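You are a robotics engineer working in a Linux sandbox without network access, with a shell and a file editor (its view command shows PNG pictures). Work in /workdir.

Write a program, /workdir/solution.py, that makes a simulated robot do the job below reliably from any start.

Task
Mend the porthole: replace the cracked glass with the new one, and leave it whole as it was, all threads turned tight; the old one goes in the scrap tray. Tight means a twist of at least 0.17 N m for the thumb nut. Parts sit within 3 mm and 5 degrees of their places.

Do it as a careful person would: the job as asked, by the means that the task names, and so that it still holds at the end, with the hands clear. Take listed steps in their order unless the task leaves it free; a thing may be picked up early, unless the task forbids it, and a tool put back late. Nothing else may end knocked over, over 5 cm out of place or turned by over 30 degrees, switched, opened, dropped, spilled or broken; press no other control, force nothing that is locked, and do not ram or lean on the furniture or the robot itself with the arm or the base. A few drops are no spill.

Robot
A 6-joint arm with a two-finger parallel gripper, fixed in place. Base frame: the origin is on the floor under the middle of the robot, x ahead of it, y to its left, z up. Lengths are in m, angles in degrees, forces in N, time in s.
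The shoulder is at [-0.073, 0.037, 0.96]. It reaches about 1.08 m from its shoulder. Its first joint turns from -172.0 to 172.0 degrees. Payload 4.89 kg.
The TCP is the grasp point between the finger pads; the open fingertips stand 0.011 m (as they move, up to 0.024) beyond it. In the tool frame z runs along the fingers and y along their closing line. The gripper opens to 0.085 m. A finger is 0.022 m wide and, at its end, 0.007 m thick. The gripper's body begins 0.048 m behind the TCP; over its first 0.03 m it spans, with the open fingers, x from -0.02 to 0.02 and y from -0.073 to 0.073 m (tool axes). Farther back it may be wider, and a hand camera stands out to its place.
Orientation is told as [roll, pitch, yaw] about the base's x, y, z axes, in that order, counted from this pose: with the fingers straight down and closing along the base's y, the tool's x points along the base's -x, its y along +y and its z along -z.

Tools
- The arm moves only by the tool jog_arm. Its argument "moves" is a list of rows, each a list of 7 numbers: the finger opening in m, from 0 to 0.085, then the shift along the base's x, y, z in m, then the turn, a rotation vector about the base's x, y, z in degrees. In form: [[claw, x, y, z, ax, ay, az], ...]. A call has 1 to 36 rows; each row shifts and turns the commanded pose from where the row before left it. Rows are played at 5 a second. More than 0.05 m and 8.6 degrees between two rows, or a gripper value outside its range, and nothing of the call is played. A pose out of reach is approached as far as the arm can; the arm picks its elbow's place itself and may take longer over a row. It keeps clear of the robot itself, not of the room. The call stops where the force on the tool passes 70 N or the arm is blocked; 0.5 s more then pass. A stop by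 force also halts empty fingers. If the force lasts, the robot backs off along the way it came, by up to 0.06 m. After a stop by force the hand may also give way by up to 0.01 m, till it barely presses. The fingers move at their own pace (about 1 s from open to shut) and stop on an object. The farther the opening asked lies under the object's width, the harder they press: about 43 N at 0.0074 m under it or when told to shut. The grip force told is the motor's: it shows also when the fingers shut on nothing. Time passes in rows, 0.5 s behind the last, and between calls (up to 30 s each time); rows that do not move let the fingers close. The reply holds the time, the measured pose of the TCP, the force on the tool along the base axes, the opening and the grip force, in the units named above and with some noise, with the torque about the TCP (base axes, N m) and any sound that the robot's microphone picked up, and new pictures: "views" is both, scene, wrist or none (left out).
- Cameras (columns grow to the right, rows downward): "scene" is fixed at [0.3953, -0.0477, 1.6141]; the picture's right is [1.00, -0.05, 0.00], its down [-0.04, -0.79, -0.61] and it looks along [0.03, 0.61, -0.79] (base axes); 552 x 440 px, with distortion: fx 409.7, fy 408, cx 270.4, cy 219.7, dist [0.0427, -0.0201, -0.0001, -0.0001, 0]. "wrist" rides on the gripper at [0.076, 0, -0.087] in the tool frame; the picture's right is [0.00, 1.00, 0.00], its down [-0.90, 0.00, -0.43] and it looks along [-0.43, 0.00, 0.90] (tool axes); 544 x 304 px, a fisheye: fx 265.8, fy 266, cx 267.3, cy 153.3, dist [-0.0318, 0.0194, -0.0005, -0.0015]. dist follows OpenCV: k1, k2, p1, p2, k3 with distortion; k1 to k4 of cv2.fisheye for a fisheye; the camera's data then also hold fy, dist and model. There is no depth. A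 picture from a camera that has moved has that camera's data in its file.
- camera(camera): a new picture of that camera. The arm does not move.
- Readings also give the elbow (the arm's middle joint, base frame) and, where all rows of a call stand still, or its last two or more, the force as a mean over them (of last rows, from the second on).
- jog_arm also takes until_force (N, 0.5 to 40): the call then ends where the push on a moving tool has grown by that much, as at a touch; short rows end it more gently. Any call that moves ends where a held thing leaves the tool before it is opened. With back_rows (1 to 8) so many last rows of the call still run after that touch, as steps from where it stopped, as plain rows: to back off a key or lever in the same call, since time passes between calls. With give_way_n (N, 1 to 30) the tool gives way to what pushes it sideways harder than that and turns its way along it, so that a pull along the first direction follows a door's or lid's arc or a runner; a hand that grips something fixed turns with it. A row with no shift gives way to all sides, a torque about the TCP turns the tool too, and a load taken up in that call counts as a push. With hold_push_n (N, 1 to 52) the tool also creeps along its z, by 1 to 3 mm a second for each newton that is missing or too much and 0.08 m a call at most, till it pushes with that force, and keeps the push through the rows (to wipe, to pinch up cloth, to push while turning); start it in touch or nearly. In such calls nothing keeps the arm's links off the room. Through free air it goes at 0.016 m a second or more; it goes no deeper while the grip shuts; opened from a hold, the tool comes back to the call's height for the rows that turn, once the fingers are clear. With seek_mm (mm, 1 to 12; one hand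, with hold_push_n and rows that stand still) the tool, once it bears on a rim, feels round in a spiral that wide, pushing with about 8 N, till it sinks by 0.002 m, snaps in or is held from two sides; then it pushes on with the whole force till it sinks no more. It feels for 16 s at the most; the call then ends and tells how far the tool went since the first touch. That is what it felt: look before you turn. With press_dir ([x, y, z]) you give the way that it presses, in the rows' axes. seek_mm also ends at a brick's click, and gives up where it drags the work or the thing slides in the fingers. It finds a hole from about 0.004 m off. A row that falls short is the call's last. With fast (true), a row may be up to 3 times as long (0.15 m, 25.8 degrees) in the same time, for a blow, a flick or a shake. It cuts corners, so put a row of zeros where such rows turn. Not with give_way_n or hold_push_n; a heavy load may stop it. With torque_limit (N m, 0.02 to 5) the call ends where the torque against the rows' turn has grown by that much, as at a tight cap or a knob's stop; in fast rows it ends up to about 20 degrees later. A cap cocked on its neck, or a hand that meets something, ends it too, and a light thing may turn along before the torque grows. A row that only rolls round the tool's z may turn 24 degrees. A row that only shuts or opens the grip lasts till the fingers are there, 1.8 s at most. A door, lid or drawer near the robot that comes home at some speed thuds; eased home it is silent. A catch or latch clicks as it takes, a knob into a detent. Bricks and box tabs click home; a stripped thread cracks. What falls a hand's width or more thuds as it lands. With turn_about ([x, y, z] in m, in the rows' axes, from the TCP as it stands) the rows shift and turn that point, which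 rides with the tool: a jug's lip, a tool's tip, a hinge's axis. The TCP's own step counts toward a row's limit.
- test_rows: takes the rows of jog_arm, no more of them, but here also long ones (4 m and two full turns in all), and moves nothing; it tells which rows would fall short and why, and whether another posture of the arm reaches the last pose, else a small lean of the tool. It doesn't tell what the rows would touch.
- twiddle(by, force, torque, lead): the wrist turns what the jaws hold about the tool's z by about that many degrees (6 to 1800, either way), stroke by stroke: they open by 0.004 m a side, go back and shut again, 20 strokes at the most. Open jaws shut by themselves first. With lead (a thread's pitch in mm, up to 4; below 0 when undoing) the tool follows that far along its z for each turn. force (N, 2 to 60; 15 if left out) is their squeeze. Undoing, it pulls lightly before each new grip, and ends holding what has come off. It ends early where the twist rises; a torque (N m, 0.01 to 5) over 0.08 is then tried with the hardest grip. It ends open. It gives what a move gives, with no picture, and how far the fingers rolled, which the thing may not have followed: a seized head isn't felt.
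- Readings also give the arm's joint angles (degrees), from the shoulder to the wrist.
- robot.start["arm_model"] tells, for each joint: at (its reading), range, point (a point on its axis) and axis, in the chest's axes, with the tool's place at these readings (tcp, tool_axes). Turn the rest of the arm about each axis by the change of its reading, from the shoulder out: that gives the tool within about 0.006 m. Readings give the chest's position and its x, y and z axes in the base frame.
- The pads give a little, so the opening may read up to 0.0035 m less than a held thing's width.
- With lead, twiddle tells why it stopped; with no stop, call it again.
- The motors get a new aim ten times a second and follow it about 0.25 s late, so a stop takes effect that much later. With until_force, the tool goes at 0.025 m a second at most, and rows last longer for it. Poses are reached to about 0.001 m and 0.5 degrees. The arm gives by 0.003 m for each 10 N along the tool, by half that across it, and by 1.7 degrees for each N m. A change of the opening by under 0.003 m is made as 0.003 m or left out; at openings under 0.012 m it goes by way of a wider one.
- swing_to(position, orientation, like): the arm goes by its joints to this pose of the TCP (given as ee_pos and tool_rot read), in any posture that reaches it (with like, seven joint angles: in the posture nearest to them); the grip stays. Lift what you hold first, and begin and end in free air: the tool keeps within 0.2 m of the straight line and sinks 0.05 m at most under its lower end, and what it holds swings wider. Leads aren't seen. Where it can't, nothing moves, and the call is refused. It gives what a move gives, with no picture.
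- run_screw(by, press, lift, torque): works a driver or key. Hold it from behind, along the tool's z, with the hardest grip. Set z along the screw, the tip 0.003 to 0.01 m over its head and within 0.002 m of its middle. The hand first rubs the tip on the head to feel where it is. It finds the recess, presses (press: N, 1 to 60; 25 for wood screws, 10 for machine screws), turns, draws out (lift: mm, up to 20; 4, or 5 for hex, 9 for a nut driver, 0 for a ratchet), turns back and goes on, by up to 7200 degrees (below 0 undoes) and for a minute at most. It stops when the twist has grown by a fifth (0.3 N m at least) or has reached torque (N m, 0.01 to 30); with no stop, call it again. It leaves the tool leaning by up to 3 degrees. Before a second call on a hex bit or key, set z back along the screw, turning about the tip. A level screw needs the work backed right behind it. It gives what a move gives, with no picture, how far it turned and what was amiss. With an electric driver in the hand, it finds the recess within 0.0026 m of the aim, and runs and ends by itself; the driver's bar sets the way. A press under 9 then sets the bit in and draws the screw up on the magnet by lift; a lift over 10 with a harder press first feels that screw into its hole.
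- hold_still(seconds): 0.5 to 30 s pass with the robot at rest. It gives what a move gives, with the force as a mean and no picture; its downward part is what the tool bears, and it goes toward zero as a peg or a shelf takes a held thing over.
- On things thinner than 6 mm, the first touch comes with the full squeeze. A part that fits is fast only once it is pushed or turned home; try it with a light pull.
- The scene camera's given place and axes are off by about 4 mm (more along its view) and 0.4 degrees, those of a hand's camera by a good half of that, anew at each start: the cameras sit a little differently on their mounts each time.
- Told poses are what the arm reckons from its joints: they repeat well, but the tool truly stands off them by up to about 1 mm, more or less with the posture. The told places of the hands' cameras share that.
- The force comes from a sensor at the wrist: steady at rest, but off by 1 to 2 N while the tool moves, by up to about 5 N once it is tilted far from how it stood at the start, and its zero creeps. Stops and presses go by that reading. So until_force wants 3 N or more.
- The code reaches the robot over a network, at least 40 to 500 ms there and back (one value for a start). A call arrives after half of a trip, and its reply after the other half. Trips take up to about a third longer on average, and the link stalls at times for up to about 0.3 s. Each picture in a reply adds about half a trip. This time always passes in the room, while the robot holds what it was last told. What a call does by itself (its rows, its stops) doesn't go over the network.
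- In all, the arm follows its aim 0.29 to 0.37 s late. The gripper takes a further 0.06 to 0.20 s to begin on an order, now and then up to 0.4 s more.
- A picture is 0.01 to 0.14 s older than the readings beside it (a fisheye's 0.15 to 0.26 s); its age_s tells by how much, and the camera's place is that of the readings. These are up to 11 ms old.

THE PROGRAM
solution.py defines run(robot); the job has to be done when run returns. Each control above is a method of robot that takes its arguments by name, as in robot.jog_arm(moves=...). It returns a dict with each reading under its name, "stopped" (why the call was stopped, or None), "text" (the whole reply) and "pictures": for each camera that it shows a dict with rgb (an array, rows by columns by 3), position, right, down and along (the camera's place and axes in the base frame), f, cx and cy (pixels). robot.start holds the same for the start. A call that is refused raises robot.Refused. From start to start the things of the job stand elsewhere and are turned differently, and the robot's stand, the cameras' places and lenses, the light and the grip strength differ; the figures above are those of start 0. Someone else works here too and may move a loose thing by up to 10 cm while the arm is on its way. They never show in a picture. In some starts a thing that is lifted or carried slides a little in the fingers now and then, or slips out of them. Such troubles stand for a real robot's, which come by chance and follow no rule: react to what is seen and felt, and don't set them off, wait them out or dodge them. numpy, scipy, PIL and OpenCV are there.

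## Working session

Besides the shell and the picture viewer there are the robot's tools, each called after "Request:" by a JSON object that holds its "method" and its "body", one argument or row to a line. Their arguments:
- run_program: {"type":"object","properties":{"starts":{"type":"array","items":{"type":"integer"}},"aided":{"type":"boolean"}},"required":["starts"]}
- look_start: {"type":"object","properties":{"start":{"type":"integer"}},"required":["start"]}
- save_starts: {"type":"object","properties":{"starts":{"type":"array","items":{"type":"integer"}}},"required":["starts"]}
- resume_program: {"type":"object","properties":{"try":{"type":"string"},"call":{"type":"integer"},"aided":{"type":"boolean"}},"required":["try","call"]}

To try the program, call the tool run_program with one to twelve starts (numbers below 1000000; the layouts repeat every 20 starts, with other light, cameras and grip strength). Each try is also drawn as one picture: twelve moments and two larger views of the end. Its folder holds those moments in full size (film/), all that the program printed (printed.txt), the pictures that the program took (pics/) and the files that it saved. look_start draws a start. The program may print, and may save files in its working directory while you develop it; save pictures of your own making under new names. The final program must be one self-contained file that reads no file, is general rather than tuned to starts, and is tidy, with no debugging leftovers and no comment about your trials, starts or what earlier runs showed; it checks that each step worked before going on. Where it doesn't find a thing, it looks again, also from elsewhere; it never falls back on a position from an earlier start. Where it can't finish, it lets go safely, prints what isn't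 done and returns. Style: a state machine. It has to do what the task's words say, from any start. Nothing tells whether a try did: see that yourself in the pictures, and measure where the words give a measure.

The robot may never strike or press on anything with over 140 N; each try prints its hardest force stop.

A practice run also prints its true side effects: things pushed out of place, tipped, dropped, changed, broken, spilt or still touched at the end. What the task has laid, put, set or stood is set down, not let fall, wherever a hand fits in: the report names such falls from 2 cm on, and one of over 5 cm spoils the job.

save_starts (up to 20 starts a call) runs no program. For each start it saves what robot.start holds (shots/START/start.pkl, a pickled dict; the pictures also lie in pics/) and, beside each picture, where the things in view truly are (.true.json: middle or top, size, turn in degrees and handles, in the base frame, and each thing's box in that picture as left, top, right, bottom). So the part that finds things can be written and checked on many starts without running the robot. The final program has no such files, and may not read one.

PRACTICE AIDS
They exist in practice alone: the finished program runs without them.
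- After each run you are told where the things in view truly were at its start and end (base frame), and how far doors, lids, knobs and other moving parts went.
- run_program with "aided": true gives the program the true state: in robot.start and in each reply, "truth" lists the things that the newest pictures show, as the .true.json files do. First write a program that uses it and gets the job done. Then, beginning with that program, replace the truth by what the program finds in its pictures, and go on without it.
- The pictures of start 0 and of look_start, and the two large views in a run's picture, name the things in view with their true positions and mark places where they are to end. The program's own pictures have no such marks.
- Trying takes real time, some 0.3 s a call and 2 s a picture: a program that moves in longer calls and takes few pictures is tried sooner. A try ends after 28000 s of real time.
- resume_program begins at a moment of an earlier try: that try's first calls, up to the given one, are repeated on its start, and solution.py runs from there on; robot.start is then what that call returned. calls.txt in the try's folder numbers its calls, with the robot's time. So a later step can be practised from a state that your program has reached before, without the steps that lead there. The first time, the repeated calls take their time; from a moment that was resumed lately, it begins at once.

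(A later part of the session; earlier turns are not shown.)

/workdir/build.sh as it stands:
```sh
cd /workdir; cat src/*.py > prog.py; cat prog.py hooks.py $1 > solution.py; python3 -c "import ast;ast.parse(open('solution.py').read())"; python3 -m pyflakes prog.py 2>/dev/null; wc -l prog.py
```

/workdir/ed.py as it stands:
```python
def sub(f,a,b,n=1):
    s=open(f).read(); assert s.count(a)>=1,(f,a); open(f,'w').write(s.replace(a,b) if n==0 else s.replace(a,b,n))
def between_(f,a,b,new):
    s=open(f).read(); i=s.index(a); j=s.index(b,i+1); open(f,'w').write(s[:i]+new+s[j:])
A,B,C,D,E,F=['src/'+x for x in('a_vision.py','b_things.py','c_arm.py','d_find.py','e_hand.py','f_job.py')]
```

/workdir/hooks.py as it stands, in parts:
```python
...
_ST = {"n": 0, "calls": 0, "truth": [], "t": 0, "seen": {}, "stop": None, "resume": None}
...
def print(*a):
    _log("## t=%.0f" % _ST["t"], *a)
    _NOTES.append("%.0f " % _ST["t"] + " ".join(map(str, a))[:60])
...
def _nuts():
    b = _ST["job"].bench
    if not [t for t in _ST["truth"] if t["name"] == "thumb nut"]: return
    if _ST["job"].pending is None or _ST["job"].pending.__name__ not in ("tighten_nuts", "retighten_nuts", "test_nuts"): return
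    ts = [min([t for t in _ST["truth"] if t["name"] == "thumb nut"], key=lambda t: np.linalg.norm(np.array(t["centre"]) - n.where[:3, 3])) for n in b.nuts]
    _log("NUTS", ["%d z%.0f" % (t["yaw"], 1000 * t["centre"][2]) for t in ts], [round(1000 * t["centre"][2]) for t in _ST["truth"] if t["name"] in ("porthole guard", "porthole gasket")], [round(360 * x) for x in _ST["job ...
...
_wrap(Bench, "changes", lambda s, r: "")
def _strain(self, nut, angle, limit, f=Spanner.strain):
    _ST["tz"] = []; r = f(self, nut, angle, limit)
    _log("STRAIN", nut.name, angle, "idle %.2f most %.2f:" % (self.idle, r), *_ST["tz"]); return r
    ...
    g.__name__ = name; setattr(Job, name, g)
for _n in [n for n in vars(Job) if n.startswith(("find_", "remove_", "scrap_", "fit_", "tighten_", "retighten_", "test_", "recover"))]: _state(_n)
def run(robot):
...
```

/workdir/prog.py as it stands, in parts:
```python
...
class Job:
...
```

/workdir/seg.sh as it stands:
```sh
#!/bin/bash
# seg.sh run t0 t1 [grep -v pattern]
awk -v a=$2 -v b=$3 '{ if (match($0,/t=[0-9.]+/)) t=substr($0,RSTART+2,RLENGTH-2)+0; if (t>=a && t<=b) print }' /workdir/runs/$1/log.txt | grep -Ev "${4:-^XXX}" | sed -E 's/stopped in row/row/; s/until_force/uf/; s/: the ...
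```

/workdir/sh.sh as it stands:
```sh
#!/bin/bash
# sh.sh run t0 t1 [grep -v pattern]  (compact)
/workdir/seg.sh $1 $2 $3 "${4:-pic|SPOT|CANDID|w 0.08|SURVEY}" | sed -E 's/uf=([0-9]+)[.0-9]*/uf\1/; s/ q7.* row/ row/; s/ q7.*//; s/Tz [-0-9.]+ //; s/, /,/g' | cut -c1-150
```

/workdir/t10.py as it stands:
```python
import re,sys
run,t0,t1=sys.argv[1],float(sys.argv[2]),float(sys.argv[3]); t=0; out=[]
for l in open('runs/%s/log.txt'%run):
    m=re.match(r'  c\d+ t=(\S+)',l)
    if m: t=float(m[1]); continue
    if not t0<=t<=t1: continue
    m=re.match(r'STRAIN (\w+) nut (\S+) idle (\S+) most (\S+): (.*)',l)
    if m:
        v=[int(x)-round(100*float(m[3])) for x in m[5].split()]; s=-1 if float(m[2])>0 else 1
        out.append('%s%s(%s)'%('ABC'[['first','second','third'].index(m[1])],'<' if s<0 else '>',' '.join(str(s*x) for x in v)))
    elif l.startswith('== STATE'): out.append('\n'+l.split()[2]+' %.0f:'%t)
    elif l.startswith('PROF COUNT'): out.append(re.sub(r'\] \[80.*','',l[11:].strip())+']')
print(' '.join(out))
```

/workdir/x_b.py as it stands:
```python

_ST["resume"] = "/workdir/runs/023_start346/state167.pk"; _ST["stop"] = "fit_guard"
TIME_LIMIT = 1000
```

```bash
cd /workdir && cat src/d_find.py
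```

```text
# ---------------------------------------------------------------------------------------------
# Knowing where things are
# ---------------------------------------------------------------------------------------------
HOVER = 0.12        # height of the TCP over the table at which the fingers clear the porthole
LIKELY = 0.42       # agreement below which a find is no find
CELL = 0.004        # step of the map of the table
LOOM = 2.2          # how steeply an unknown thing is taken to rise from its outline
OUTLINE = 0.5       # weight of a nut's outline beside the agreement of its lines
ALL_ROUND = (-135, -45, 45, 135)


def pulled_in(place, limit):
    """The place, brought nearer to the robot if it lies beyond that distance."""
    scale = min(1.0, limit / np.linalg.norm(place[:2]))
    return np.array([place[0] * scale, place[1] * scale, place[2]])


def hovering(hand):
    """The hand's pose, raised over the top of everything and brought within easy reach."""
    place = pulled_in(np.r_[hand[:2, 3], max(hand[2, 3], TABLE + HOVER)], 0.925)
    return pose(place - hand[:3, 3]) @ hand


def depth_inside(region):
    """For each cell of the table's map, how far it lies inside a region."""
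    padded = np.pad(region, 1).astype(np.uint8)
    return CELL * cv2.distanceTransform(padded, cv2.DIST_L2, 5)[1:-1, 1:-1]


def turned_like(where, model, folds):
    """Of the poses in which a thing looks the same, the one that is nearest to a model pose."""
    if not folds:
        axis = where[:3, 2]
        return pose(where[:3, 3], bearing(axis) if abs(axis[2]) < 0.9999 else 0, tilt_of(where))
    options = [where @ pose(yaw=360 * i / folds) for i in range(folds)]
    return max(options, key=lambda option: option[:3, 0] @ model[:3, 0])


class Bench:
    """The things on the table, and the ways of finding them with the cameras."""

    def __init__(self, arm):
        self.arm = arm
        self.frame, self.tray, self.board = Frame("frame"), Tray("scrap tray"), Board("board")
        frame = self.frame
        self.old_glass = Glass("cracked glass", frame, pose((0, 0, 0.028)))
        self.new_glass = Glass("new glass", frame, self.old_glass.seat, fitted=False)
        self.gasket = Gasket("gasket", frame, pose((0, 0, 0.039)))
        self.bezel = Bezel("bezel", frame, pose((0, 0, 0.047)))
        self.guard = Guard("guard", frame, pose((0, 0, 0.056)))
        self.nuts = [Nut(name + " nut", frame, pose(polar(STUD_CIRCLE, 120 * i, 0.06)))
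                     for i, name in enumerate(("first", "second", "third"))]
        self.parts = [self.old_glass, self.new_glass, self.gasket, self.bezel, self.guard, *self.nuts]
        self.spots = self.bare = self.unknown = None
        self.surveys = 0
        self.album = []     # views of the frame with nothing astray on it, and the hand's poses

    def relief(self, *without):
        things = [self.frame, self.tray, self.board, *self.parts]
        return Relief([thing for thing in things if thing not in without])

    def place(self, thing, where):
        thing.where = where
        for part in self.parts:
            if part.fitted and part.holder is thing:
                part.where = where @ part.seat

    def travel(self, goal):
        """The poses by which the empty hand gets to a goal over the top of everything."""
        aim = self.arm.aim
        if apart(aim, goal) < 0.004 and abs(self.arm.turn_to(goal)) < 3:
            return [goal]
        return [*[hovering(end) for end in (aim, goal) if end[2, 3] < TABLE + HOVER], goal]

    def headroom(self, points):
        """How far points are above the things on the table that are no part of the job."""
        if self.unknown is None:
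            return points[..., 2] - TABLE
        cells = np.round((points[..., :2] - self.spots[0, 0, :2]) / CELL).astype(int)
        cells = np.clip(cells, 0, len(self.unknown) - 1)
        return points[..., 2] - self.unknown[cells[..., 1], cells[..., 0]]

    def view_from(self, place, yaw, pitch=0.0):
        limit = 0.92 - 0.3 * max(0.0, place[2] - 0.9) - 0.004 * pitch
        hand = pose(pulled_in(place, limit), yaw, pitch)
        hand = raised(hand, max(0.0, -self.headroom(apply(hand, hand_points(WIDE))).min()))
        return self.arm.look(*self.travel(hand))

    def views_of(self, place, height, turns):
        """Views from over a place, with the camera swung round it by each of the turns."""
        self.arm.opening = WIDE
        spot = np.r_[place[:2], max(TABLE + HOVER - 0.02, place[2] + height)]
        middle = self.arm.heading(spot)
        turns = sorted(turns, reverse=bool(self.arm.wrist < 0))
        return [self.view_from(spot, middle + turn) for turn in turns]

    def overviews(self, centre):
        """Three views from high up along the table, from a little elsewhere each time."""
        self.arm.opening = WIDE
        middle = np.r_[centre[:2], TABLE + 0.28] - polar(0.03, 137.5 * self.surveys)
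        self.surveys += 1
        sides = sorted((-0.2, 0.0, 0.2), reverse=bool(self.arm.aim[1, 3] > centre[1]))
        return [self.view_from(middle + (0, side, 0), 0, 18) for side in sides]

    def spot(self, thing, views, centre, radius):
        """The best fit of the frame, the tray or the board within a radius of a centre."""
        seeds = strewn(centre, radius, int(3000 + 150000 * radius ** 2))
        where, score = search(thing.marks, seeds, views, 2 * LEVEL)[0]
        if thing.where is not None:
            where = turned_like(where, thing.where, 4 if thing is self.frame else thing.folds)
        return where, score

    def follow(self, thing, views, least=0.0):
        """Finds the frame, the tray or the board anew in views of its place, and tells whether
        that worked. A shift of less than least is put down to the views."""
        for radius in (0.01, 0.14):
            where, score = self.spot(thing, views, thing.where[:3, 3], radius)
            if score > LIKELY:
                if apart(where, thing.where) >= least:
                    self.place(thing, where)
                return True
        return False

    def check(self, thing):
        """Looks where the frame or the tray stands now."""
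        self.arm.opening = WIDE
        for _ in range(3):
            before = thing.where
            height = HOVER if thing is self.frame else 0.17
            yaw = yaw_of(before) if thing is self.frame else self.arm.heading(before[:3, 3])
            view = self.view_from(before[:3, 3] + height * UP, yaw)
            if not self.follow(thing, [view]):
                self.survey()
            elif apart(before, thing.where) < 0.01:
                return
        raise Mishap("the %s is not to be found" % thing.name)

    def discover(self):
        """Finds the frame roughly: in the scene picture, else by looking round with the hand."""
        centre = np.array([0.5, 0.2, TABLE])
        scene = View(self.arm.robot.camera(camera="scene")["pictures"]["scene"])
        where, score = self.spot(self.frame, [scene], centre, 0.7)
        for angle in (35, 70, 0, -35, -70):
            if score > LIKELY:
                break
            place = polar(0.7, angle, TABLE + 0.3)
            where, score = self.spot(self.frame, [self.view_from(place, angle, 18)], place, 0.35)
        if score <= LIKELY:
            raise Mishap("the porthole is not to be found")
        self.place(self.frame, where)

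    def calibrate(self):
        """Views the whole porthole from four sides. That tells which way it faces, and how the
        wrist camera really sits on the hand."""
        place = self.frame.where[:3, 3]
        far = self.views_of(place, 0.2, (0,))
        where, score = search(Frame.marks, strewn(place, 0.03, 5000), far, LEVEL + UPRIGHT)[0]
        if score < LIKELY:
            raise Mishap("the porthole is not where it seemed to be")
        self.arm.mount = raised(self.arm.mount, TABLE - where[2, 3])
        self.place(self.frame, raised(where, TABLE - where[2, 3]))
        views = far + self.views_of(self.frame.where[:3, 3], HOVER, ALL_ROUND)
        spreads = np.r_[[0.003] * 3, [0.006] * 3, 0.003, 0.003, 0.03]

        def fitted(marks, start):
            def place(x):
                for view in views:
                    view.camera = view.hand @ nudged(self.arm.mount, x[:6])
                return nudged(start, np.r_[x[6:8], 0, 0, 0, x[8]])
            x = adjust(marks, place, views, spreads, (7, 6, 5, 4, 3, 2, 2, 1.5, 1.5))
            return place(x), nudged(self.arm.mount, x[:6])

        where = fitted(Frame.marks, self.frame.where)[0]
        holes = Frame.assembled[Frame.assembled[:, 12] == HOLE]
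        where = max((where @ pose(yaw=90 * i) for i in range(4)),
                    key=lambda option: agreement(holes, option, views))
        where, mount = fitted(Frame.assembled, where)
        if min(agreement(marks, where, views) for marks in (Frame.marks, holes)) < LIKELY:
            raise Mishap("the views of the porthole do not agree")
        self.arm.mount = mount
        self.place(self.frame, where)
        self.remember(views[1:])

    def remember(self, views):
        self.album = [(view, np.linalg.inv(self.frame.where) @ view.hand) for view in views]

    def changes(self):
        """Views that show only what is new on the frame; brass is hard to make out on brass."""
        self.arm.opening = WIDE
        return [self.arm.look(*self.travel(self.frame.where @ hand)).against(earlier)
                for earlier, hand in self.album]

    def survey(self):
        """Looks over the table for the frame, the tray, the board and the bare cloth between."""
        centre = self.frame.where[:3, 3]
        views = self.overviews(centre)
        for thing in (self.frame, self.tray, self.board):
            if thing.where is None or not self.follow(thing, views):
                where, score = self.spot(thing, views, centre, 0.45)
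                if score > LIKELY:
                    self.place(thing, where)
        steps = np.arange(-0.44, 0.44, CELL)
        self.spots = np.dstack(np.meshgrid(centre[0] + steps, centre[1] + steps, TABLE))
        green = [np.nan_to_num(view.share(GREEN, self.spots)) for view in views]
        self.bare = cv2.medianBlur((np.max(green, axis=0) > 0.5).astype(np.uint8), 3) > 0
        known = self.bare | (self.relief().height(self.spots) > TABLE + 0.001)
        self.unknown = TABLE + np.minimum(LOOM * depth_inside(~known), 0.24)
        return views

    def free_spots(self, part, room):
        """Places on the bare table with that much room round them, nearest to the part first."""
        free = self.bare & (self.relief(part).height(self.spots) < TABLE + 0.001)
        roomy = (depth_inside(free) > room) & (np.linalg.norm(self.spots[..., :2], axis=2) < 0.88)
        spots = self.spots[::2, ::2][roomy[::2, ::2]]
        return spots[np.argsort(np.linalg.norm(spots - part.where[:3, 3], axis=1))]

    def shun(self, part):
        """Strikes the place of a part off the bare table: something may lie under it."""
        if self.bare is not None:
            self.bare &= np.linalg.norm((self.spots - part.where[:3, 3])[..., :2], axis=2) > part.radius

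    def candidates(self, part, views, centre, radius):
        """Fits of a loose part within a radius of a centre, best first. It has to rest on
        something, and cannot be where something else is."""
        relief = self.relief(part)
        twins = [other.where[:3, 3] for other in self.parts if type(other) is type(part)
                 and other is not part and other.where is not None]

        def plausible(poses):
            corners, places = placed(part.corners, poses), poses[:, :3, 3]
            possible = ((corners[..., 2].min(1) > TABLE - 0.004)
                        & (np.linalg.norm(places[:, :2] - centre[:2], axis=1) < radius + 0.01)
                        & (poses[:, 2, 2] >= np.cos(np.radians(part.steepest + 0.1)) - 1e-3)
                        & ~relief.inside(placed(part.core, poses)).any(1))
            for twin in twins:
                possible &= np.linalg.norm(places - twin, axis=1) > 0.9 * part.radius
            afloat = np.maximum(relief.clearance(corners) - part.belly - 0.004, 0)
            strange = self.headroom(places) < -0.05
            return possible * np.where(strange, 0.6, 1) / (1 + (afloat / 0.01) ** 2)

        seeds = fallen(part, centre, radius, int(min(20000 + 3e6 * radius ** 2, 90000)), relief)
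        if part.where is not None:
            seeds = np.vstack([seeds, scattered(part.where[None], 500, FREE)])
        found = search(part.marks, seeds, views, FREE, plausible, 0.005 + radius / 10)
        if isinstance(part, Nut):
            found += [refine(part.marks, found[0][0] @ pose(2 * height * UP, pitch=180), views, FREE)
                      for height in (0.007, part.waist)]
        fits = [self.levelled(part, fit, views, relief) for fit in found]
        if isinstance(part, Nut):
            fits = [(where, score + OUTLINE * (np.mean([view.contrast(part.blocks, where)
                                                        for view in views]) - 0.5))
                    for where, score in fits]
        fits = [(where, score * plausible(where[None])[0]) for where, score in fits]
        return sorted(fits, key=lambda fit: -fit[1])

    @staticmethod
    def levelled(part, fit, views, relief):
        """The fit with the part lying flat, unless the views speak for a tilt. On even ground a
        nut cannot lean just a little."""
        where, score = fit
        middle = part.corners.mean(0)
        flat = pose(yaw=yaw_of(where)) if where[2, 2] > 0 else pose(pitch=180)
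        flat[:3, 3] = apply(where, middle) - flat[:3, :3] @ middle
        flat, flat_score = refine(part.marks, flat, views, FREE * (1, 1, 1, 1e-3, 1e-3, 1))
        even = np.ptp(relief.height(apply(flat, part.corners))) < 0.002
        doubt = 0.25 if isinstance(part, Nut) and even and abs(where[2, 2]) > 0.9 else 0.05
        return (flat, flat_score) if flat_score > score - doubt else fit

    def examine(self, part, place):
        """The best fit of a part in close views of a place."""
        fit = self.candidates(part, self.views_of(place, 0.1, (-50, 50)), place, 0.035)[0]
        found = fit[0][:3, 3]
        if fit[1] > part.sure - 0.25 and np.linalg.norm((found - place)[:2]) > 0.02:
            fit = self.candidates(part, self.views_of(found, 0.1, (-50, 50)), found, 0.02)[0]
        return fit

    def specks(self, nut, views):
        """Places on the table where the views show a lone speck of brass, the clearest first."""
        steps = np.arange(-1.0, 1.0, CELL)
        spots = np.dstack(np.meshgrid(steps, steps, TABLE + 0.008))
        brass = [np.nan_to_num(view.share(BRASS, spots)).astype(np.float32) for view in views]
        lone = np.sort([blur(share, 1.5) - 2 * blur(share, 6) for share in brass], axis=0)[-2:].mean(0)
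        peaks = (lone == cv2.dilate(lone, np.ones((9, 9)))) & (lone > 0.12)
        for other in self.nuts:
            if other is not nut:
                peaks &= np.linalg.norm(spots - other.where[:3, 3], axis=2) > 0.022
        return spots[peaks][np.argsort(-lone[peaks])][:3]

    def sightings(self, part):
        """Fits of a loose part in a widening search: where it was last, on the frame, round the
        last place or else on the parts board, and anywhere on the table."""
        middle, tried = self.frame.where[:3, 3], []

        def closer_looks(views, centre, radius, count):
            places = [where[:3, 3] for where, _ in self.candidates(part, views, centre, radius)]
            if isinstance(part, Nut):
                places = [*self.specks(part, views), *places[:2]]
            for place in places[:count]:
                if all(np.linalg.norm(place - other) > 0.015 for other in tried):
                    tried.append(place)
                    yield self.examine(part, place)

        if part.where is not None:
            yield self.examine(part, part.where[:3, 3])
            if isinstance(part, Nut):
                yield self.astray_on_frame(part)
        near = self.board.where if part.where is None else part.where
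        if near is not None:
            views = self.views_of(near[:3, 3], 0.19, (-90, 0, 90))
            yield from closer_looks(views, near[:3, 3], 0.165, 4)
        yield from closer_looks(self.survey(), middle, 0.42, 6)
        if isinstance(part, Nut):
            scene = View(self.arm.robot.camera(camera="scene")["pictures"]["scene"])
            for place in self.specks(part, [scene]):
                yield self.examine(part, place)

    def astray_on_frame(self, nut):
        """The best fit of a nut among what is new on the frame, where it shows no outline."""
        changes = self.changes()
        where, score = self.candidates(nut, changes, self.frame.where[:3, 3], 0.11)[0]
        if score > 0.12:
            views = changes + self.views_of(where[:3, 3], 0.1, (-50, 50))
            where, score = self.candidates(nut, views, where[:3, 3], 0.012)[0]
        return where, score + OUTLINE * 0.6

    def locate(self, part):
        """Searches for a loose part till it is found for sure, or takes the best likely find."""
        where, best = None, 0.0
        for fit in self.sightings(part):
            if fit[1] > best:
                where, best = fit
            if best > part.sure:
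                break
        if best < part.sure - 0.18:
            raise Mishap("the %s is not to be found" % part.name)
        part.where = turned_like(where, part.where, part.folds)

    def look_at(self, part):
        """Brings the part's place up to date. A loose nut may turn out to be on its stud."""
        if part.fitted:
            self.check(part.holder)
            return
        self.locate(part)
        if isinstance(part, Nut):
            off = np.linalg.inv(self.frame.where @ part.seat) @ part.where
            part.fitted = bool(np.linalg.norm(off[:2, 3]) < 0.003 and -0.003 < off[2, 3] < 0.012
                               and tilt_of(off) < 12)

    def lies_aside(self, part):
        """Whether the part lies flat, neither on the frame nor in the tray."""
        ground = Relief([self.frame, self.tray]).height(part.where[:3, 3])
        return not part.fitted and tilt_of(part.where) < 5 and ground < TABLE + 0.001

    def gasket_clings(self):
        """Whether the bezel, lying flat, has the gasket under it."""
        place = self.bezel.where[:3, 3]
        return place[2] - self.relief(self.bezel, self.gasket).highest(place, 0.025) > Bezel.belly / 2

    def sits_right(self, part):
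        """Checks by sight whether a part sits in its seat on the frame, and notes it if so."""
        views = self.views_of(self.frame.where[:3, 3], HOVER, ALL_ROUND)
        if not self.follow(self.frame, views):
            raise Mishap("the frame is not where it was")
        seat = self.frame.where @ part.seat
        where, score = refine(part.marks, seat, views, FREE)
        off = np.linalg.inv(seat) @ where
        if (score < min(LIKELY, part.sure - 0.15) or np.linalg.norm(off[:3, 3]) > 0.003
                or tilt_of(off) > part.askew):
            return False
        part.fitted, part.where = True, seat
        self.remember(views)
        return True
```

```bash
cd /workdir && cat > e2.py <<'EOF'
from ed import *
sub(D, """        peaks = (lone == cv2.dilate(lone, np.ones((9, 9)))) & (lone > 0.12)
""", """        peaks = (lone == cv2.dilate(lone, np.ones((9, 9)))) & (lone > 0.12)
        peaks &= np.linalg.norm(spots[..., :2], axis=2) > 0.35
""")
sub('hooks.py', '"retighten_", "test_", "recover"', '"retighten_", "test_", "slacken_", "take_off", "recover"')
sub('hooks.py', 'def _strain(self, nut, angle, limit, f', 'def _strain(self, nut, angle, limit=np.inf, f')
sub('hooks.py', '("tighten_nuts", "retighten_nuts", "test_nuts")', '("tighten_nuts", "retighten_nuts", "test_nuts", "take_off_nut")')
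EOF
python3 e2.py && cat > x_again.py <<'EOF'

def _te(self, f=Job.test_nuts):
    r = f(self)
    if r is None and _ST["t"] < 1550:
        print("AGAIN"); self.tests = 3; return self.slacken_nuts
    return r
_te.__name__ = "test_nuts"; Job.test_nuts = _te
TIME_LIMIT = 2250
EOF
bash build.sh x_again.py; sed -n '/^class Job/,$p' prog.py | grep -n "attempts"
```

```text
1930 prog.py
```

```bash
cd /workdir && ls runs | tail -14; for d in runs/038_*; do echo $d $(grep -m1 'STATE test_nuts' $d/log.txt) $(grep '^##' $d/log.txt | grep hold | sed 's/.*least//;s/ N m.//;s/ and//;s/,//' | tr '\n' '|'); done; ls x_*.py; grep -l resume x_*.py | head -3
```

```text
037_start481
037_start489
038_start500
038_start501
038_start502
038_start503
038_start504
038_start505
038_start506
038_start507
038_start508
038_start509
038_start510
038_start511
runs/038_start500 == STATE test_nuts t=1174 call 456 0.05 0.26 0.13| 0.17 0.30 0.08| 0.15 0.21 0.08| 0.06 0.19 0.26| 0.21 0.20 0.09| 0.21 0.20 0.26|
runs/038_start501 == STATE test_nuts t=1060 call 442 0.05 0.24 0.18| 0.29 0.12 0.15| 0.22 0.22 0.16| 0.05 0.21 0.23| 0.24 0.30 0.23|
runs/038_start502 == STATE test_nuts t=1086 call 432 0.05 0.27 0.16| 0.27 0.21 0.15| 0.24 0.13 0.13| 0.22 0.25 0.13| 0.07 0.12 0.19| 0.27 0.10 0.20| 0.26 0.12 0.15| 0.10 0.27 0.21|
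runs/038_start503 == STATE test_nuts t=1300 call 487 0.09 0.20 0.10| 0.14 0.22 0.08| 0.14 0.26 0.10| 0.11 0.23 0.22| 0.17 0.14 0.27|
runs/038_start504 == STATE test_nuts t=1205 call 451 0.26 0.24 0.07| 0.17 0.25 0.07| 0.20 0.08 0.27| 0.21 0.27 0.32|
runs/038_start505 == STATE test_nuts t=1278 call 442 0.18 0.20 0.05| 0.21 0.21 0.23|
runs/038_start506 == STATE test_nuts t=1174 call 478 0.06 0.25 0.09| 0.08 0.20 0.12| 0.09 0.29 0.23| 0.28 0.06 0.34| 0.23 0.04 0.35| 0.32 0.03 0.33|
runs/038_start507 == STATE test_nuts t=1419 call 526 0.10 0.31 0.20| 0.13 0.27 0.28| 0.25 0.20 0.08| 0.24 0.24 0.29|
runs/038_start508 == STATE test_nuts t=1190 call 471 0.16 0.23 0.18| 0.16 0.26 0.20| 0.19 0.09 0.30| 0.31 0.07 0.23| 0.27 0.28 0.02| 0.20 0.29 0.20|
runs/038_start509 == STATE test_nuts t=1272 call 467 0.07 0.15 0.22| 0.27 0.11 0.26| 0.05 0.09 0.05| 0.07 0.13 0.27| 0.30 0.11 0.23| 0.09 0.25 0.09|
runs/038_start510 == STATE test_nuts t=1131 call 441 0.07 0.22 0.22| 0.21 0.21 0.20|
runs/038_start511 == STATE test_nuts t=1580 call 585 0.19 0.35 0.10| 0.17 0.27 0.29| 0.16 0.06 0.09| 0.18 0.33 0.12| 0.14 0.29 0.23|
x_a.py
x_again.py
x_b.py
x_d1.py
x_drop.py
x_exp.py
x_exp10.py
x_exp11.py
x_exp12.py
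x_exp2.py
x_exp3.py
x_exp4.py
x_exp5.py
x_exp6.py
x_exp7.py
x_exp8.py
x_exp9.py
x_find.py
x_head.py
x_lib.py
x_nutloop.py
x_r.py
x_r1.py
x_run.py
x_t.py
x_tmp.py
x_b.py
x_r.py
```

```bash
cd /workdir && cat x_r.py x_b.py | head -20; ls runs/038_start506 | grep state | tail -20; sed -n 476,481p runs/038_start506/calls.txt | cut -c1-150; grep -n 'STATE' runs/038_start506/log.txt | tail -16
```

```text
def _c(nut): return _CNT[nut] - 2160
def _to(job, nut, target, step=8):
    d = target - _c(nut); n = max(1, round(abs(d) / step))
    _prof(job, nut, -d, abs(d) / n, limit=0.33); job.spanner.let_go()
def _finger(job, nut, extra, a0, angle):
    arm, b, sp = job.arm, job.bench, job.spanner
    way = bearing((b.frame.where @ nut.seat)[:3, 3] - b.frame.where[:3, 3])
    place = sp.hand_at(nut)[:3, 3]
    yaw = min((way + 90 + a0, way - 90 + a0), key=lambda y: abs(wrap(y - arm.heading(place))))
    hand = pose(place, yaw); arm.opening = 0.029
    arm.move(*b.travel(raised(hand, 0.024))); arm.feel(hand, 6, 0.003)
    arm.feel(raised(hand, -0.014), 4, 0.001); z = 1000 * (arm.hand - hand)[2, 3]
    arm.play(arm.rows([raised(arm.aim, -extra)], 0.002) + arm.still(2)); f0 = arm.reading["ft_force"]
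    arm.set_fingers(nut.squeeze); f1 = arm.reading["ft_force"]
    _log("PROF finger", "%.1f" % z, f0, f1, arm.width)
    _prof(job, nut, -angle, 5, limit=0.45, go=False); sp.let_go()
def _pull(job, nut, up, angle):
    arm, sp = job.arm, job.spanner
    sp.go_to(nut, -100); sp.stroke(nut, -2)
    arm.play(arm.rows([raised(arm.aim, up)], 0.001) + arm.still(2)); _log("PROF pull", arm.reading["ft_force"])
state187.pk
state197.pk
state225.pk
state253.pk
state281.pk
state39.pk
state41.pk
state478.pk
state528.pk
state583.pk
state6.pk
state626.pk
state66.pk
state68.pk
state725.pk
state762.pk
state9.pk
state93.pk
state95.pk
state992.pk
476 1171.9 s jog_arm
477 1173.2 s jog_arm
478 1174.1 s jog_arm
479 1176.2 s jog_arm
480 1177.8 s jog_arm
481 1178.8 s jog_arm
378:== STATE fit_nuts t=722 call 225
417:== STATE fit_nuts t=816 call 253
456:== STATE fit_nuts t=909 call 281
457:== STATE tighten_nuts t=909 call 281
672:== STATE test_nuts t=1174 call 478
738:== STATE retighten_nuts t=1237 call 528
800:== STATE test_nuts t=1315 call 583
856:== STATE retighten_nuts t=1372 call 626
966:== STATE test_nuts t=1511 call 725
1016:== STATE retighten_nuts t=1561 call 762
1271:== STATE test_nuts t=1882 call 992
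1314:== STATE retighten_nuts t=1925 call 1022
1382:== STATE test_nuts t=2012 call 1082
1425:== STATE retighten_nuts t=2055 call 1112
1539:== STATE test_nuts t=2201 call 1214
1582:== STATE retighten_nuts t=2244 call 1244
```

```bash
cd /workdir && cat > x_tmp.py <<'EOF'

_ST["resume"] = "/workdir/runs/038_start506/state478.pk"
def _te(self, f=Job.test_nuts):
    r = f(self)
    if self.tests == 2: self.tests = 3; return self.slacken_nuts
    return r
_te.__name__ = "test_nuts"; Job.test_nuts = _te
TIME_LIMIT = 2150
EOF
bash build.sh x_tmp.py
```

```text
1930 prog.py
```

Request:
{"method": "resume_program", "body": {
  "try": "038_start506",
  "call": 478,
  "aided": true
}}

```text
start 506: the program ran to its end; ended at 1880 s after 503 calls; force stops 0; side effects: none; picture: runs/039_start506/film.png
truly, at the start (base frame, m): porthole frame middle [0.567, 0.465, 0.774], turned -85.0 degrees; glass middle [0.671, 0.29, 0.758], turned 87.0 degrees; porthole gasket middle [0.567, 0.465, 0.783], turned -85.0 degrees; porthole bezel middle [0.579, 0.466, 0.792], turned -85.0 degrees; porthole guard middle [0.579, 0.466, 0.806], turned -85.0 degrees; thumb nut middle [0.614, 0.469, 0.807], turned -85.0 degrees; thumb nut middle [0.54, 0.503, 0.807], turned -85.0 degrees; thumb nut middle [0.547, 0.422, 0.807], turned -85.0 degrees; cracked glass middle [0.567, 0.465, 0.776], turned -85.0 degrees; scrap top [0.625, 0.659, 0.744], turned -93.0 degrees; red plug middle [0.548, 0.025, 0.746], turned -90.0 degrees; red plug middle [0.548, -0.005, 0.746], turned -90.0 degrees; white plug middle [0.546, 0.055, 0.746], turned -90.0 degrees; orange plug middle [0.548, -0.035, 0.746], turned -90.0 degrees; white plug middle [0.546, 0.085, 0.746], turned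 -90.0 degrees; orange plug middle [0.548, -0.065, 0.746], turned -90.0 degrees
truly, at the end (base frame, m): porthole frame middle [0.563, 0.463, 0.774], turned -85.0 degrees; glass middle [0.563, 0.463, 0.776], turned 92.0 degrees; porthole gasket middle [0.563, 0.464, 0.784], turned -86.0 degrees; porthole bezel middle [0.575, 0.464, 0.792], turned -86.0 degrees; porthole guard middle [0.575, 0.464, 0.806], turned -86.0 degrees; thumb nut middle [0.61, 0.467, 0.807], turned 28.0 degrees; thumb nut middle [0.536, 0.501, 0.809], turned -166.0 degrees; thumb nut middle [0.543, 0.42, 0.807], turned -70.0 degrees; cracked glass middle [0.624, 0.66, 0.752], turned -4.0 degrees; scrap top [0.625, 0.659, 0.744], turned -93.0 degrees; porthole parts board middle [0.631, 0.224, 0.745], turned -90.0 degrees; scrap tray middle [0.625, 0.659, 0.756], turned -93.0 degrees; leaflet middle [0.891, 0.399, 0.873], turned -91.0 degrees; white plug middle [0.546, 0.085, 0.746], turned -90.0 degrees; white plug middle [0.546, 0.055, 0.746], turned -90.0 degrees; white lead middle [0.648, 0.07, 0.743]
cpu 6 4 notes; oncatenate([((view.project(apply(where, own[:, :3])) - points) * normals).sum(1)
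           ~~~~~~~~~~~~~~^^^^^^^^^^^^^^^^^^^^^^^^^^^^^^^^^^^^^^^^^^^^^^^^^^^^^^^^^^^^^^^^^^^^^^
                           for view, (own, points, normals, _) in zip(views, found)])
                           ^^^^^^^^^^^^^^^^^^^^^^^^^^^^^^^^^^^^^^^^^^^^^^^^^^^^^^^^^^
ValueError: need at least one array to concatenate
```

```bash
cd /workdir; grep '^##' runs/039_start506/log.txt; python3 t10.py 039_start506 0 3000; tail -42 runs/039_start506/log.txt | cut -c1-200
```

```text
## t=1260 The nuts hold at least 0.08, 0.28 and 0.10 N m.
## t=1466 The nuts hold at least 0.11, 0.24 and 0.16 N m.
## t=1865 take off nut: the third nut is not on its stud

test_nuts 0: A>(25 41) A<(-1 5) A>(33 28) B>(10 16 33) B<(23 28) B>(27 37) C>(19 6 18 30) C<(6 12) C>(18 30) A>(11 23 44) A<(8 7) A>(17 41) C>(27) C<(10 9) C>(14 27) 
retighten_nuts 1260: A<(2 9 10 9 11 14) C<(3 9 9 9 8 10) B<(8 22 24 20 16 12) C>(8 21 18 17 17 19 30 21 18) A>(6 13 12 10 10 34 43 35 26) 
tighten_nuts 1342: A>(19 12 6 25 42) B>(16 19 15 9 25 37) C>(9 39) 
test_nuts 1380: A>(32) A<(14 9) A>(11 32) B>(30) B<(18 24) B>(23 30) C>(34) C<(13 13) C>(18 22) C>(42) C<(8 15) C>(19 40) A>(28) A<(11 9) A>(13 31) C>(44) C<(10 16) C>(14 44) 
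slacken_nuts 1466: A<(4 8 10 11 10 8 10 11 12 8) B<(0 2 2 3 3 3 3 3 6 2) C<(25 33 17 13 4 22 40 32 27 17) A<(25 38 30 18 7 21 38 31 26 19) B<(4 5 4 3 3 3 1 2 3 5) C<(4 5 25 32 24 15 9 -2 15 34) A<(-5 -1 14 31 27 18 8 -1 14 17) B<(4 3 3 3 3 3 3 3 3 4) C<(19 30 21 13 -2 12 31 32 24 12) A<(21 23 12 7 1 18 38 26 21 11) B<(0 3 4 3 2 3 4 4 4 2) C<(-6 1 22 28 25 14 7 -3 26 41) A<(-8 8 27 30 23 16 8 4 25 33) B<(2 3 5 4 4 4 5 6 5 5) C<(24 39 33 22 15 13 36 45 34 27) A<(23 28 24 12 1 14 32 32 20 14) B<(2 2 3 2 2 2 3 3 3 4) C<(7 5 1 25 32 22 8 10 1 26) 
take_off_nut 1817: 
recover 1865: 
take_off_nut 1874:
    state = state()
  File "solution.py", line 2021, in g
    return f(self)
  File "solution.py", line 1925, in take_off_nut
    return self.fit_nuts if self.put_aside(self.by_binding()[0]) else self.take_off_nut
                            ~~~~~~~~~~~~~~^^^^^^^^^^^^^^^^^^^^^^
  File "solution.py", line 1740, in put_aside
    self.bench.look_at(part)
    ~~~~~~~~~~~~~~~~~~^^^^^^
  File "solution.py", line 1186, in look_at
    self.locate(part)
    ~~~~~~~~~~~^^^^^^
  File "solution.py", line 1982, in g
    r = f(self, *a, **k); _log(name.upper(), after(self, r, *a)); return r
  File "solution.py", line 1172, in locate
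    for fit in self.sightings(part):
               ~~~~~~~~~~~~~~^^^^^^
  File "solution.py", line 1149, in sightings
    yield self.astray_on_frame(part)
          ~~~~~~~~~~~~~~~~~~~~^^^^^^
  File "solution.py", line 1163, in astray_on_frame
    where, score = self.candidates(nut, changes, self.frame.where[:3, 3], 0.11)[0]
                   ~~~~~~~~~~~~~~~^^^^^^^^^^^^^^^^^^^^^^^^^^^^^^^^^^^^^^^^^^^^^
  File "solution.py", line 1982, in g
    r = f(self, *a, **k); _log(name.upper(), after(self, r, *a)); return r
  File "solution.py", line 1086, in candidates
    found = search(part.marks, seeds, views, FREE, plausible, 0.005 + radius / 10)
  File "solution.py", line 434, in search
    fits = [refine(marks, guess, views, freedom) for guess in leading(poses, scores, 6, cell)]
            ~~~~~~^^^^^^^^^^^^^^^^^^^^^^^^^^^^^^
  File "solution.py", line 399, in refine
    where = nudged(guess, adjust(marks, lambda x: nudged(guess, x), views, freedom))
                          ~~~~~~^^^^^^^^^^^^^^^^^^^^^^^^^^^^^^^^^^^^^^^^^^^^^^^^^^^
  File "solution.py", line 353, in adjust
    miss = misses(x)
  File "solution.py", line 350, in misses
    return np.concatenate([((view.project(apply(where, own[:, :3])) - points) * normals).sum(1)
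           ~~~~~~~~~~~~~~^^^^^^^^^^^^^^^^^^^^^^^^^^^^^^^^^^^^^^^^^^^^^^^^^^^^^^^^^^^^^^^^^^^^^^
                           for view, (own, points, normals, _) in zip(views, found)])
                           ^^^^^^^^^^^^^^^^^^^^^^^^^^^^^^^^^^^^^^^^^^^^^^^^^^^^^^^^^^
ValueError: need at least one array to concatenate
```

```bash
cd /workdir && ./sh.sh 039_start506 1440 1560 | cut -c1-170 | head -120; grep -n NUTS runs/039_start506/log.txt
```

```text
  c196 t=1441.0 n=9 uf6 [0.6134,0.4699,0.8312] [0.0,0.0,136.3] F [-0.1,-0.1,0.4] w 0.0336 0.0
  c197 t=1443.2 n=5  [0.6133,0.4699,0.8312] [0.0,-0.1,76.7] F [0.1,0.1,0.6] w 0.0244 41.6
  c198 t=1444.2 n=1  [0.6133,0.47,0.8312] [0.0,-0.1,71.9] F [0.3,0.0,0.7] w 0.0244 41.0
STRAIN first nut -35 idle 0.03 most 0.28: 31
  c199 t=1445.2 n=1  [0.6133,0.47,0.8312] [0.0,-0.1,76.2] F [0.2,-0.2,0.7] w 0.0239 41.1
  c200 t=1446.2 n=1  [0.6133,0.47,0.8312] [0.0,-0.1,81.2] F [-0.2,0.5,0.4] w 0.0239 40.8
STRAIN first nut 10 idle 0.03 most 0.11: -8 -6
  c201 t=1447.1 n=1  [0.6133,0.47,0.8312] [0.0,-0.1,76.5] F [0.1,0.1,0.5] w 0.0239 41.0
  c202 t=1448.2 n=1  [0.6133,0.47,0.8311] [0.0,-0.1,71.9] F [0.3,0.2,0.4] w 0.0244 41.3
STRAIN first nut -10 idle 0.03 most 0.31: 16 34
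  c203 t=1449.6 n=1  [0.6133,0.47,0.8311] [0.0,-0.1,71.3] F [0.3,0.0,0.5] w 0.0331 0.1
  c204 t=1450.5 n=1  [0.6131,0.47,0.8547] [0.0,-0.1,71.3] F [0.2,0.2,-0.5] w 0.0331 0.0
  c205 t=1452.3 n=5  [0.547,0.4236,0.8551] [0.0,-0.1,71.3] F [0.4,0.1,0.6] w 0.0331 0.2
  c206 t=1453.9 n=4  [0.547,0.4237,0.855] [0.0,0.0,143.1] F [0.5,0.5,0.6] w 0.0331 0.1
  c207 t=1456.5 n=9 uf6 [0.5468,0.4229,0.8306] [0.0,0.0,143.1] F [0.2,0.1,0.2] w 0.0331 0.1
  c208 t=1458.9 n=5  [0.5468,0.4231,0.8309] [0.0,-0.1,83.5] F [0.8,0.2,0.4] w 0.0239 41.0
  c209 t=1459.8 n=1  [0.5469,0.4232,0.8308] [-0.1,-0.1,78.6] F [0.7,0.1,0.5] w 0.0244 41.5
STRAIN third nut -35 idle 0.03 most 0.44: 47
  c210 t=1460.8 n=1  [0.5469,0.4231,0.8308] [0.0,-0.1,82.6] F [-0.1,0.0,0.4] w 0.0244 41.3
  c211 t=1461.8 n=1  [0.5468,0.4231,0.8308] [-0.1,-0.1,87.7] F [-0.4,0.0,0.6] w 0.0239 40.5
STRAIN third nut 10 idle 0.03 most 0.16: -7 -13
  c212 t=1462.7 n=1  [0.5468,0.4232,0.8308] [-0.1,-0.1,83.1] F [0.9,0.0,0.2] w 0.0244 40.9
  c213 t=1463.7 n=1  [0.5469,0.4233,0.8308] [-0.1,-0.2,78.7] F [0.5,0.3,0.6] w 0.0244 41.8
STRAIN third nut -10 idle 0.03 most 0.44: 17 47
  c214 t=1465.1 n=1  [0.5469,0.4233,0.8308] [-0.1,-0.2,77.7] F [0.0,0.3,0.5] w 0.0331 0.0
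  c215 t=1466.0 n=1  [0.5465,0.4233,0.8549] [-0.1,-0.2,77.7] F [0.1,-0.2,-0.8] w 0.0331 0.0
## t=1466 The nuts hold at least 0.11,0.24 and 0.16 N m.
== STATE slacken_nuts t=1466 call 215
  c216 t=1467.8 n=5  [0.6137,0.4702,0.8552] [0.0,-0.1,77.7] F [-0.2,-0.1,0.0] w 0.0331 0.0
  c217 t=1469.3 n=3  [0.6135,0.4701,0.8553] [0.1,0.1,16.5] F [-0.1,-0.2,0.3] w 0.0331 0.0
  c218 t=1471.8 n=9 uf6 [0.6137,0.4702,0.831] [0.1,0.1,16.6] F [0.2,0.1,0.5] w 0.0331 0.0
  c219 t=1474.5 n=3  [0.6137,0.4701,0.8311] [0.1,0.1,21.7] F [2.1,-2.1,0.4] w 0.0244 41.0
  c220 t=1475.5 n=1  [0.6137,0.4701,0.8311] [0.1,0.1,26.5] F [0.6,-0.4,0.5] w 0.0244 40.6
  c221 t=1476.4 n=1  [0.6136,0.4701,0.8312] [0.1,0.0,31.7] F [0.1,0.3,0.3] w 0.0244 41.2
  c222 t=1477.4 n=1  [0.6136,0.4702,0.8312] [0.1,0.0,36.4] F [0.1,0.1,0.5] w 0.0244 41.3
  c223 t=1478.4 n=1  [0.6136,0.4702,0.8312] [0.0,0.0,41.5] F [0.2,0.1,0.4] w 0.0244 40.3
  c224 t=1479.4 n=1  [0.6136,0.4703,0.8312] [0.0,0.0,46.4] F [0.1,0.0,0.5] w 0.0244 40.7
  c225 t=1480.3 n=1  [0.6135,0.4703,0.8312] [0.0,0.0,51.5] F [-0.1,0.2,0.5] w 0.0244 41.4
  c226 t=1481.3 n=1  [0.6135,0.4703,0.8312] [0.0,0.0,56.5] F [-0.1,0.2,0.3] w 0.0244 41.1
  c227 t=1482.3 n=1  [0.6134,0.4703,0.8312] [0.0,0.0,61.5] F [0.2,0.4,0.8] w 0.0244 41.0
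  c228 t=1483.3 n=1  [0.6134,0.4704,0.8312] [0.0,0.0,66.5] F [0.1,0.3,0.2] w 0.0244 40.9
STRAIN first nut 50 idle 0.03 most 0.12: -1 -5 -7 -8 -7 -5 -7 -8 -9 -5
  c229 t=1484.6 n=1  [0.6134,0.4704,0.8312] [0.0,0.0,66.5] F [0.4,0.0,0.3] w 0.0331 0.1
  c230 t=1485.6 n=1  [0.6133,0.4703,0.8545] [-0.1,0.0,66.5] F [0.1,0.2,-0.4] w 0.0331 0.0
  c231 t=1487.4 n=5  [0.5389,0.5043,0.8555] [-0.1,0.0,66.5] F [0.7,-0.2,0.3] w 0.0331 0.1
  c232 t=1488.5 n=2  [0.5391,0.5042,0.8554] [0.0,0.0,31.3] F [0.6,-0.1,0.2] w 0.0331 0.1
  c233 t=1491.1 n=9 uf6 [0.5389,0.5036,0.831] [0.0,0.0,31.3] F [-0.1,0.0,0.4] w 0.0331 0.0
  c234 t=1493.7 n=3  [0.539,0.5035,0.8311] [0.0,0.0,36.2] F [0.1,0.1,0.6] w 0.0244 41.0
  c235 t=1494.7 n=1  [0.539,0.5035,0.8311] [0.0,0.0,41.3] F [0.3,0.0,0.6] w 0.0244 40.7
  c236 t=1495.7 n=1  [0.539,0.5034,0.8312] [0.0,0.0,46.4] F [0.1,0.0,0.6] w 0.0244 41.2
  c237 t=1496.6 n=1  [0.539,0.5034,0.8312] [-0.1,0.0,51.3] F [0.3,0.2,0.3] w 0.0244 41.1
  c238 t=1497.6 n=1  [0.539,0.5034,0.8312] [-0.1,0.0,56.2] F [0.3,0.2,0.4] w 0.0244 41.5
  c239 t=1498.6 n=1  [0.539,0.5034,0.8312] [-0.1,0.0,61.2] F [0.5,-0.1,0.6] w 0.0244 41.0
  c240 t=1499.6 n=1  [0.539,0.5034,0.8312] [-0.1,0.0,66.3] F [-0.2,-0.1,0.4] w 0.0244 41.1
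  c241 t=1500.5 n=1  [0.539,0.5034,0.8312] [-0.1,0.0,71.2] F [0.1,-0.1,0.3] w 0.0244 40.7
  c242 t=1501.5 n=1  [0.539,0.5034,0.8312] [-0.1,0.0,76.2] F [0.5,-0.4,0.4] w 0.0244 41.7
  c243 t=1502.5 n=1  [0.539,0.5034,0.8313] [-0.1,0.0,81.3] F [-0.1,-0.1,1.3] w 0.0244 41.2
STRAIN second nut 50 idle 0.03 most 0.06: 3 1 1 0 0 0 0 0 -3 1
  c244 t=1503.7 n=1  [0.539,0.5034,0.8312] [-0.1,0.0,81.3] F [0.4,0.1,0.5] w 0.0331 0.0
  c245 t=1504.7 n=1  [0.5388,0.5033,0.8547] [-0.1,0.0,81.3] F [0.2,-0.1,-0.6] w 0.0331 0.0
  c246 t=1506.4 n=5  [0.5472,0.4228,0.8553] [-0.1,0.0,81.3] F [0.3,0.2,0.0] w 0.0331 0.1
  c247 t=1507.8 n=3  [0.5471,0.4229,0.8553] [-0.1,0.0,25.4] F [0.2,0.0,0.4] w 0.0331 0.0
  c248 t=1510.4 n=9 uf6 [0.547,0.4227,0.8313] [-0.1,0.0,25.4] F [0.4,-0.1,0.6] w 0.0331 0.1
  c249 t=1512.8 n=3  [0.547,0.4226,0.8316] [-0.2,0.0,30.1] F [-0.1,-0.2,0.9] w 0.0244 41.0
  c250 t=1513.8 n=1  [0.5471,0.4225,0.8316] [0.3,0.2,34.7] F [0.3,-0.1,0.1] w 0.0248 42.0
  c251 t=1514.8 n=1  [0.547,0.4225,0.8316] [0.2,0.2,39.9] F [-1.7,-1.0,5.1] w 0.0248 41.6
  c252 t=1515.7 n=1  [0.547,0.4225,0.8316] [0.2,0.2,44.9] F [0.6,-0.5,0.3] w 0.0248 41.7
  c253 t=1516.7 n=1  [0.5469,0.4225,0.8316] [0.2,0.2,50.3] F [-0.6,-0.2,1.0] w 0.0244 41.4
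  c254 t=1517.7 n=1  [0.5469,0.4225,0.8316] [0.2,0.2,55.1] F [0.2,0.4,0.2] w 0.0239 40.7
  c255 t=1518.6 n=1  [0.5468,0.4225,0.8316] [0.1,0.2,59.6] F [-0.5,-0.5,0.9] w 0.0244 40.8
  c256 t=1519.6 n=1  [0.5468,0.4225,0.8316] [0.1,0.2,64.8] F [-0.1,-0.3,1.8] w 0.0248 41.7
  c257 t=1520.6 n=1  [0.5467,0.4226,0.8316] [0.1,0.2,70.0] F [0.9,0.6,0.4] w 0.0248 42.0
  c258 t=1521.5 n=1  [0.5467,0.4225,0.8316] [0.1,0.3,74.9] F [0.2,-0.3,0.1] w 0.0248 41.2
STRAIN third nut 50 idle 0.03 most 0.40: -22 -30 -14 -10 -1 -19 -37 -29 -24 -14
  c259 t=1522.7 n=1  [0.5467,0.4225,0.8316] [0.1,0.3,75.4] F [0.1,-0.3,-0.1] w 0.0336 0.0
  c260 t=1523.7 n=1  [0.5466,0.4226,0.8547] [0.0,0.2,75.4] F [0.0,-0.2,-0.8] w 0.0336 0.0
  c261 t=1525.4 n=5  [0.6124,0.4705,0.8551] [0.0,0.1,75.4] F [0.2,-0.6,0.3] w 0.0336 0.0
  c262 t=1526.8 n=3  [0.6124,0.4704,0.8551] [0.1,0.1,5.5] F [0.0,-0.3,0.1] w 0.0336 0.0
  c263 t=1529.2 n=8 uf6 [0.6133,0.4702,0.8311] [0.1,0.1,5.5] F [0.4,-0.1,0.1] w 0.0336 0.0
  c264 t=1531.7 n=3  [0.6133,0.4698,0.8313] [0.2,0.1,9.8] F [-0.1,0.8,-0.2] w 0.0244 41.5
  c265 t=1532.8 n=1  [0.6133,0.4698,0.8313] [0.2,0.1,14.7] F [0.3,0.2,0.2] w 0.0248 41.4
  c266 t=1533.8 n=1  [0.6133,0.4698,0.8312] [0.1,0.0,19.9] F [0.1,-0.2,0.2] w 0.0248 41.7
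  c267 t=1534.8 n=1  [0.6132,0.4698,0.8313] [0.2,0.0,25.1] F [0.2,-0.2,0.1] w 0.0248 41.8
  c268 t=1535.8 n=1  [0.6132,0.4698,0.8313] [0.2,0.0,30.3] F [-0.3,-0.5,1.0] w 0.0244 41.6
  c269 t=1536.7 n=1  [0.6132,0.4698,0.8313] [0.3,0.0,35.1] F [0.0,-1.0,1.1] w 0.0239 41.4
  c270 t=1537.7 n=1  [0.6133,0.4699,0.8313] [0.3,0.0,39.7] F [0.0,1.1,0.0] w 0.0244 41.8
  c271 t=1538.6 n=1  [0.6132,0.4699,0.8313] [0.1,-0.1,44.8] F [-0.2,0.2,0.6] w 0.0248 41.9
  c272 t=1539.6 n=1  [0.6132,0.4699,0.8313] [0.1,-0.1,49.8] F [0.1,0.2,-0.1] w 0.0248 41.9
  c273 t=1540.6 n=1  [0.6132,0.4699,0.8313] [0.2,-0.1,54.9] F [0.1,0.3,0.6] w 0.0248 42.3
STRAIN first nut 50 idle 0.04 most 0.38: -21 -34 -26 -14 -3 -17 -34 -27 -22 -15
  c274 t=1541.8 n=1  [0.6132,0.4699,0.8313] [0.3,-0.1,55.5] F [0.2,0.1,0.1] w 0.0336 0.0
  c275 t=1542.7 n=1  [0.6129,0.4696,0.8555] [0.3,-0.1,55.5] F [0.1,0.0,-0.5] w 0.0336 0.1
  c276 t=1544.5 n=5  [0.5394,0.5042,0.8548] [0.2,-0.1,55.5] F [0.7,-0.5,-0.1] w 0.0336 0.0
  c277 t=1545.7 n=2  [0.5395,0.5039,0.8548] [-0.2,-0.1,20.6] F [0.3,-0.1,-0.2] w 0.0336 0.1
  c278 t=1548.0 n=8 uf6 [0.5388,0.5042,0.8311] [-0.2,-0.1,20.7] F [0.2,-0.1,0.4] w 0.0336 0.1
  c279 t=1550.5 n=3  [0.539,0.5038,0.8312] [-0.3,-0.1,25.4] F [-0.1,0.0,0.2] w 0.0239 41.2
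  c280 t=1551.5 n=1  [0.5389,0.5039,0.8312] [-0.3,-0.1,30.5] F [0.2,0.2,-0.1] w 0.0239 41.0
  c281 t=1552.4 n=1  [0.5389,0.5039,0.8312] [-0.3,-0.1,35.5] F [0.1,0.0,0.1] w 0.0239 41.1
  c282 t=1553.4 n=1  [0.5389,0.5039,0.8312] [-0.3,-0.1,40.5] F [0.2,0.3,0.0] w 0.0239 40.7
  c283 t=1554.4 n=1  [0.5389,0.5039,0.8312] [-0.3,-0.1,45.3] F [-0.2,-0.1,0.3] w 0.0239 41.1
  c284 t=1555.3 n=1  [0.5388,0.5039,0.8312] [-0.3,-0.1,50.3] F [0.0,0.0,0.1] w 0.0239 41.5
  c285 t=1556.3 n=1  [0.5388,0.504,0.8312] [-0.3,-0.1,55.5] F [0.2,0.2,0.0] w 0.0239 41.4
  c286 t=1557.3 n=1  [0.5388,0.504,0.8313] [-0.3,-0.1,60.3] F [0.0,-0.1,0.2] w 0.0239 41.3
  c287 t=1558.3 n=1  [0.5387,0.504,0.8313] [-0.3,-0.1,65.4] F [-0.4,-0.2,0.4] w 0.0239 40.9
  c288 t=1559.2 n=1  [0.5387,0.504,0.8313] [-0.3,-0.1,70.4] F [0.0,0.1,0.1] w 0.0239 41.4
STRAIN second nut 50 idle 0.03 most 0.05: -1 -2 -1 0 0 0 2 1 0 -2
3:NUTS ['19 z807', '-110 z808', '-49 z807'] [783, 806] [0, 116, 0]
186:NUTS ['-30 z807', '-105 z808', '-82 z807'] [783, 806] [0, 42, 0]
560:NUTS ['28 z807', '-166 z809', '-73 z807'] [784, 806] [297, 299, 296]
580:NUTS ['28 z807', '-166 z809', '-70 z807'] [784, 806] [297, 299, 1620]
585:NUTS ['28 z807', '-166 z809', '-70 z807'] [784, 806] [297, 299, 1620]
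588:NUTS ['28 z807', '-166 z809', '-70 z807'] [784, 806] [297, 299, 1620]
```

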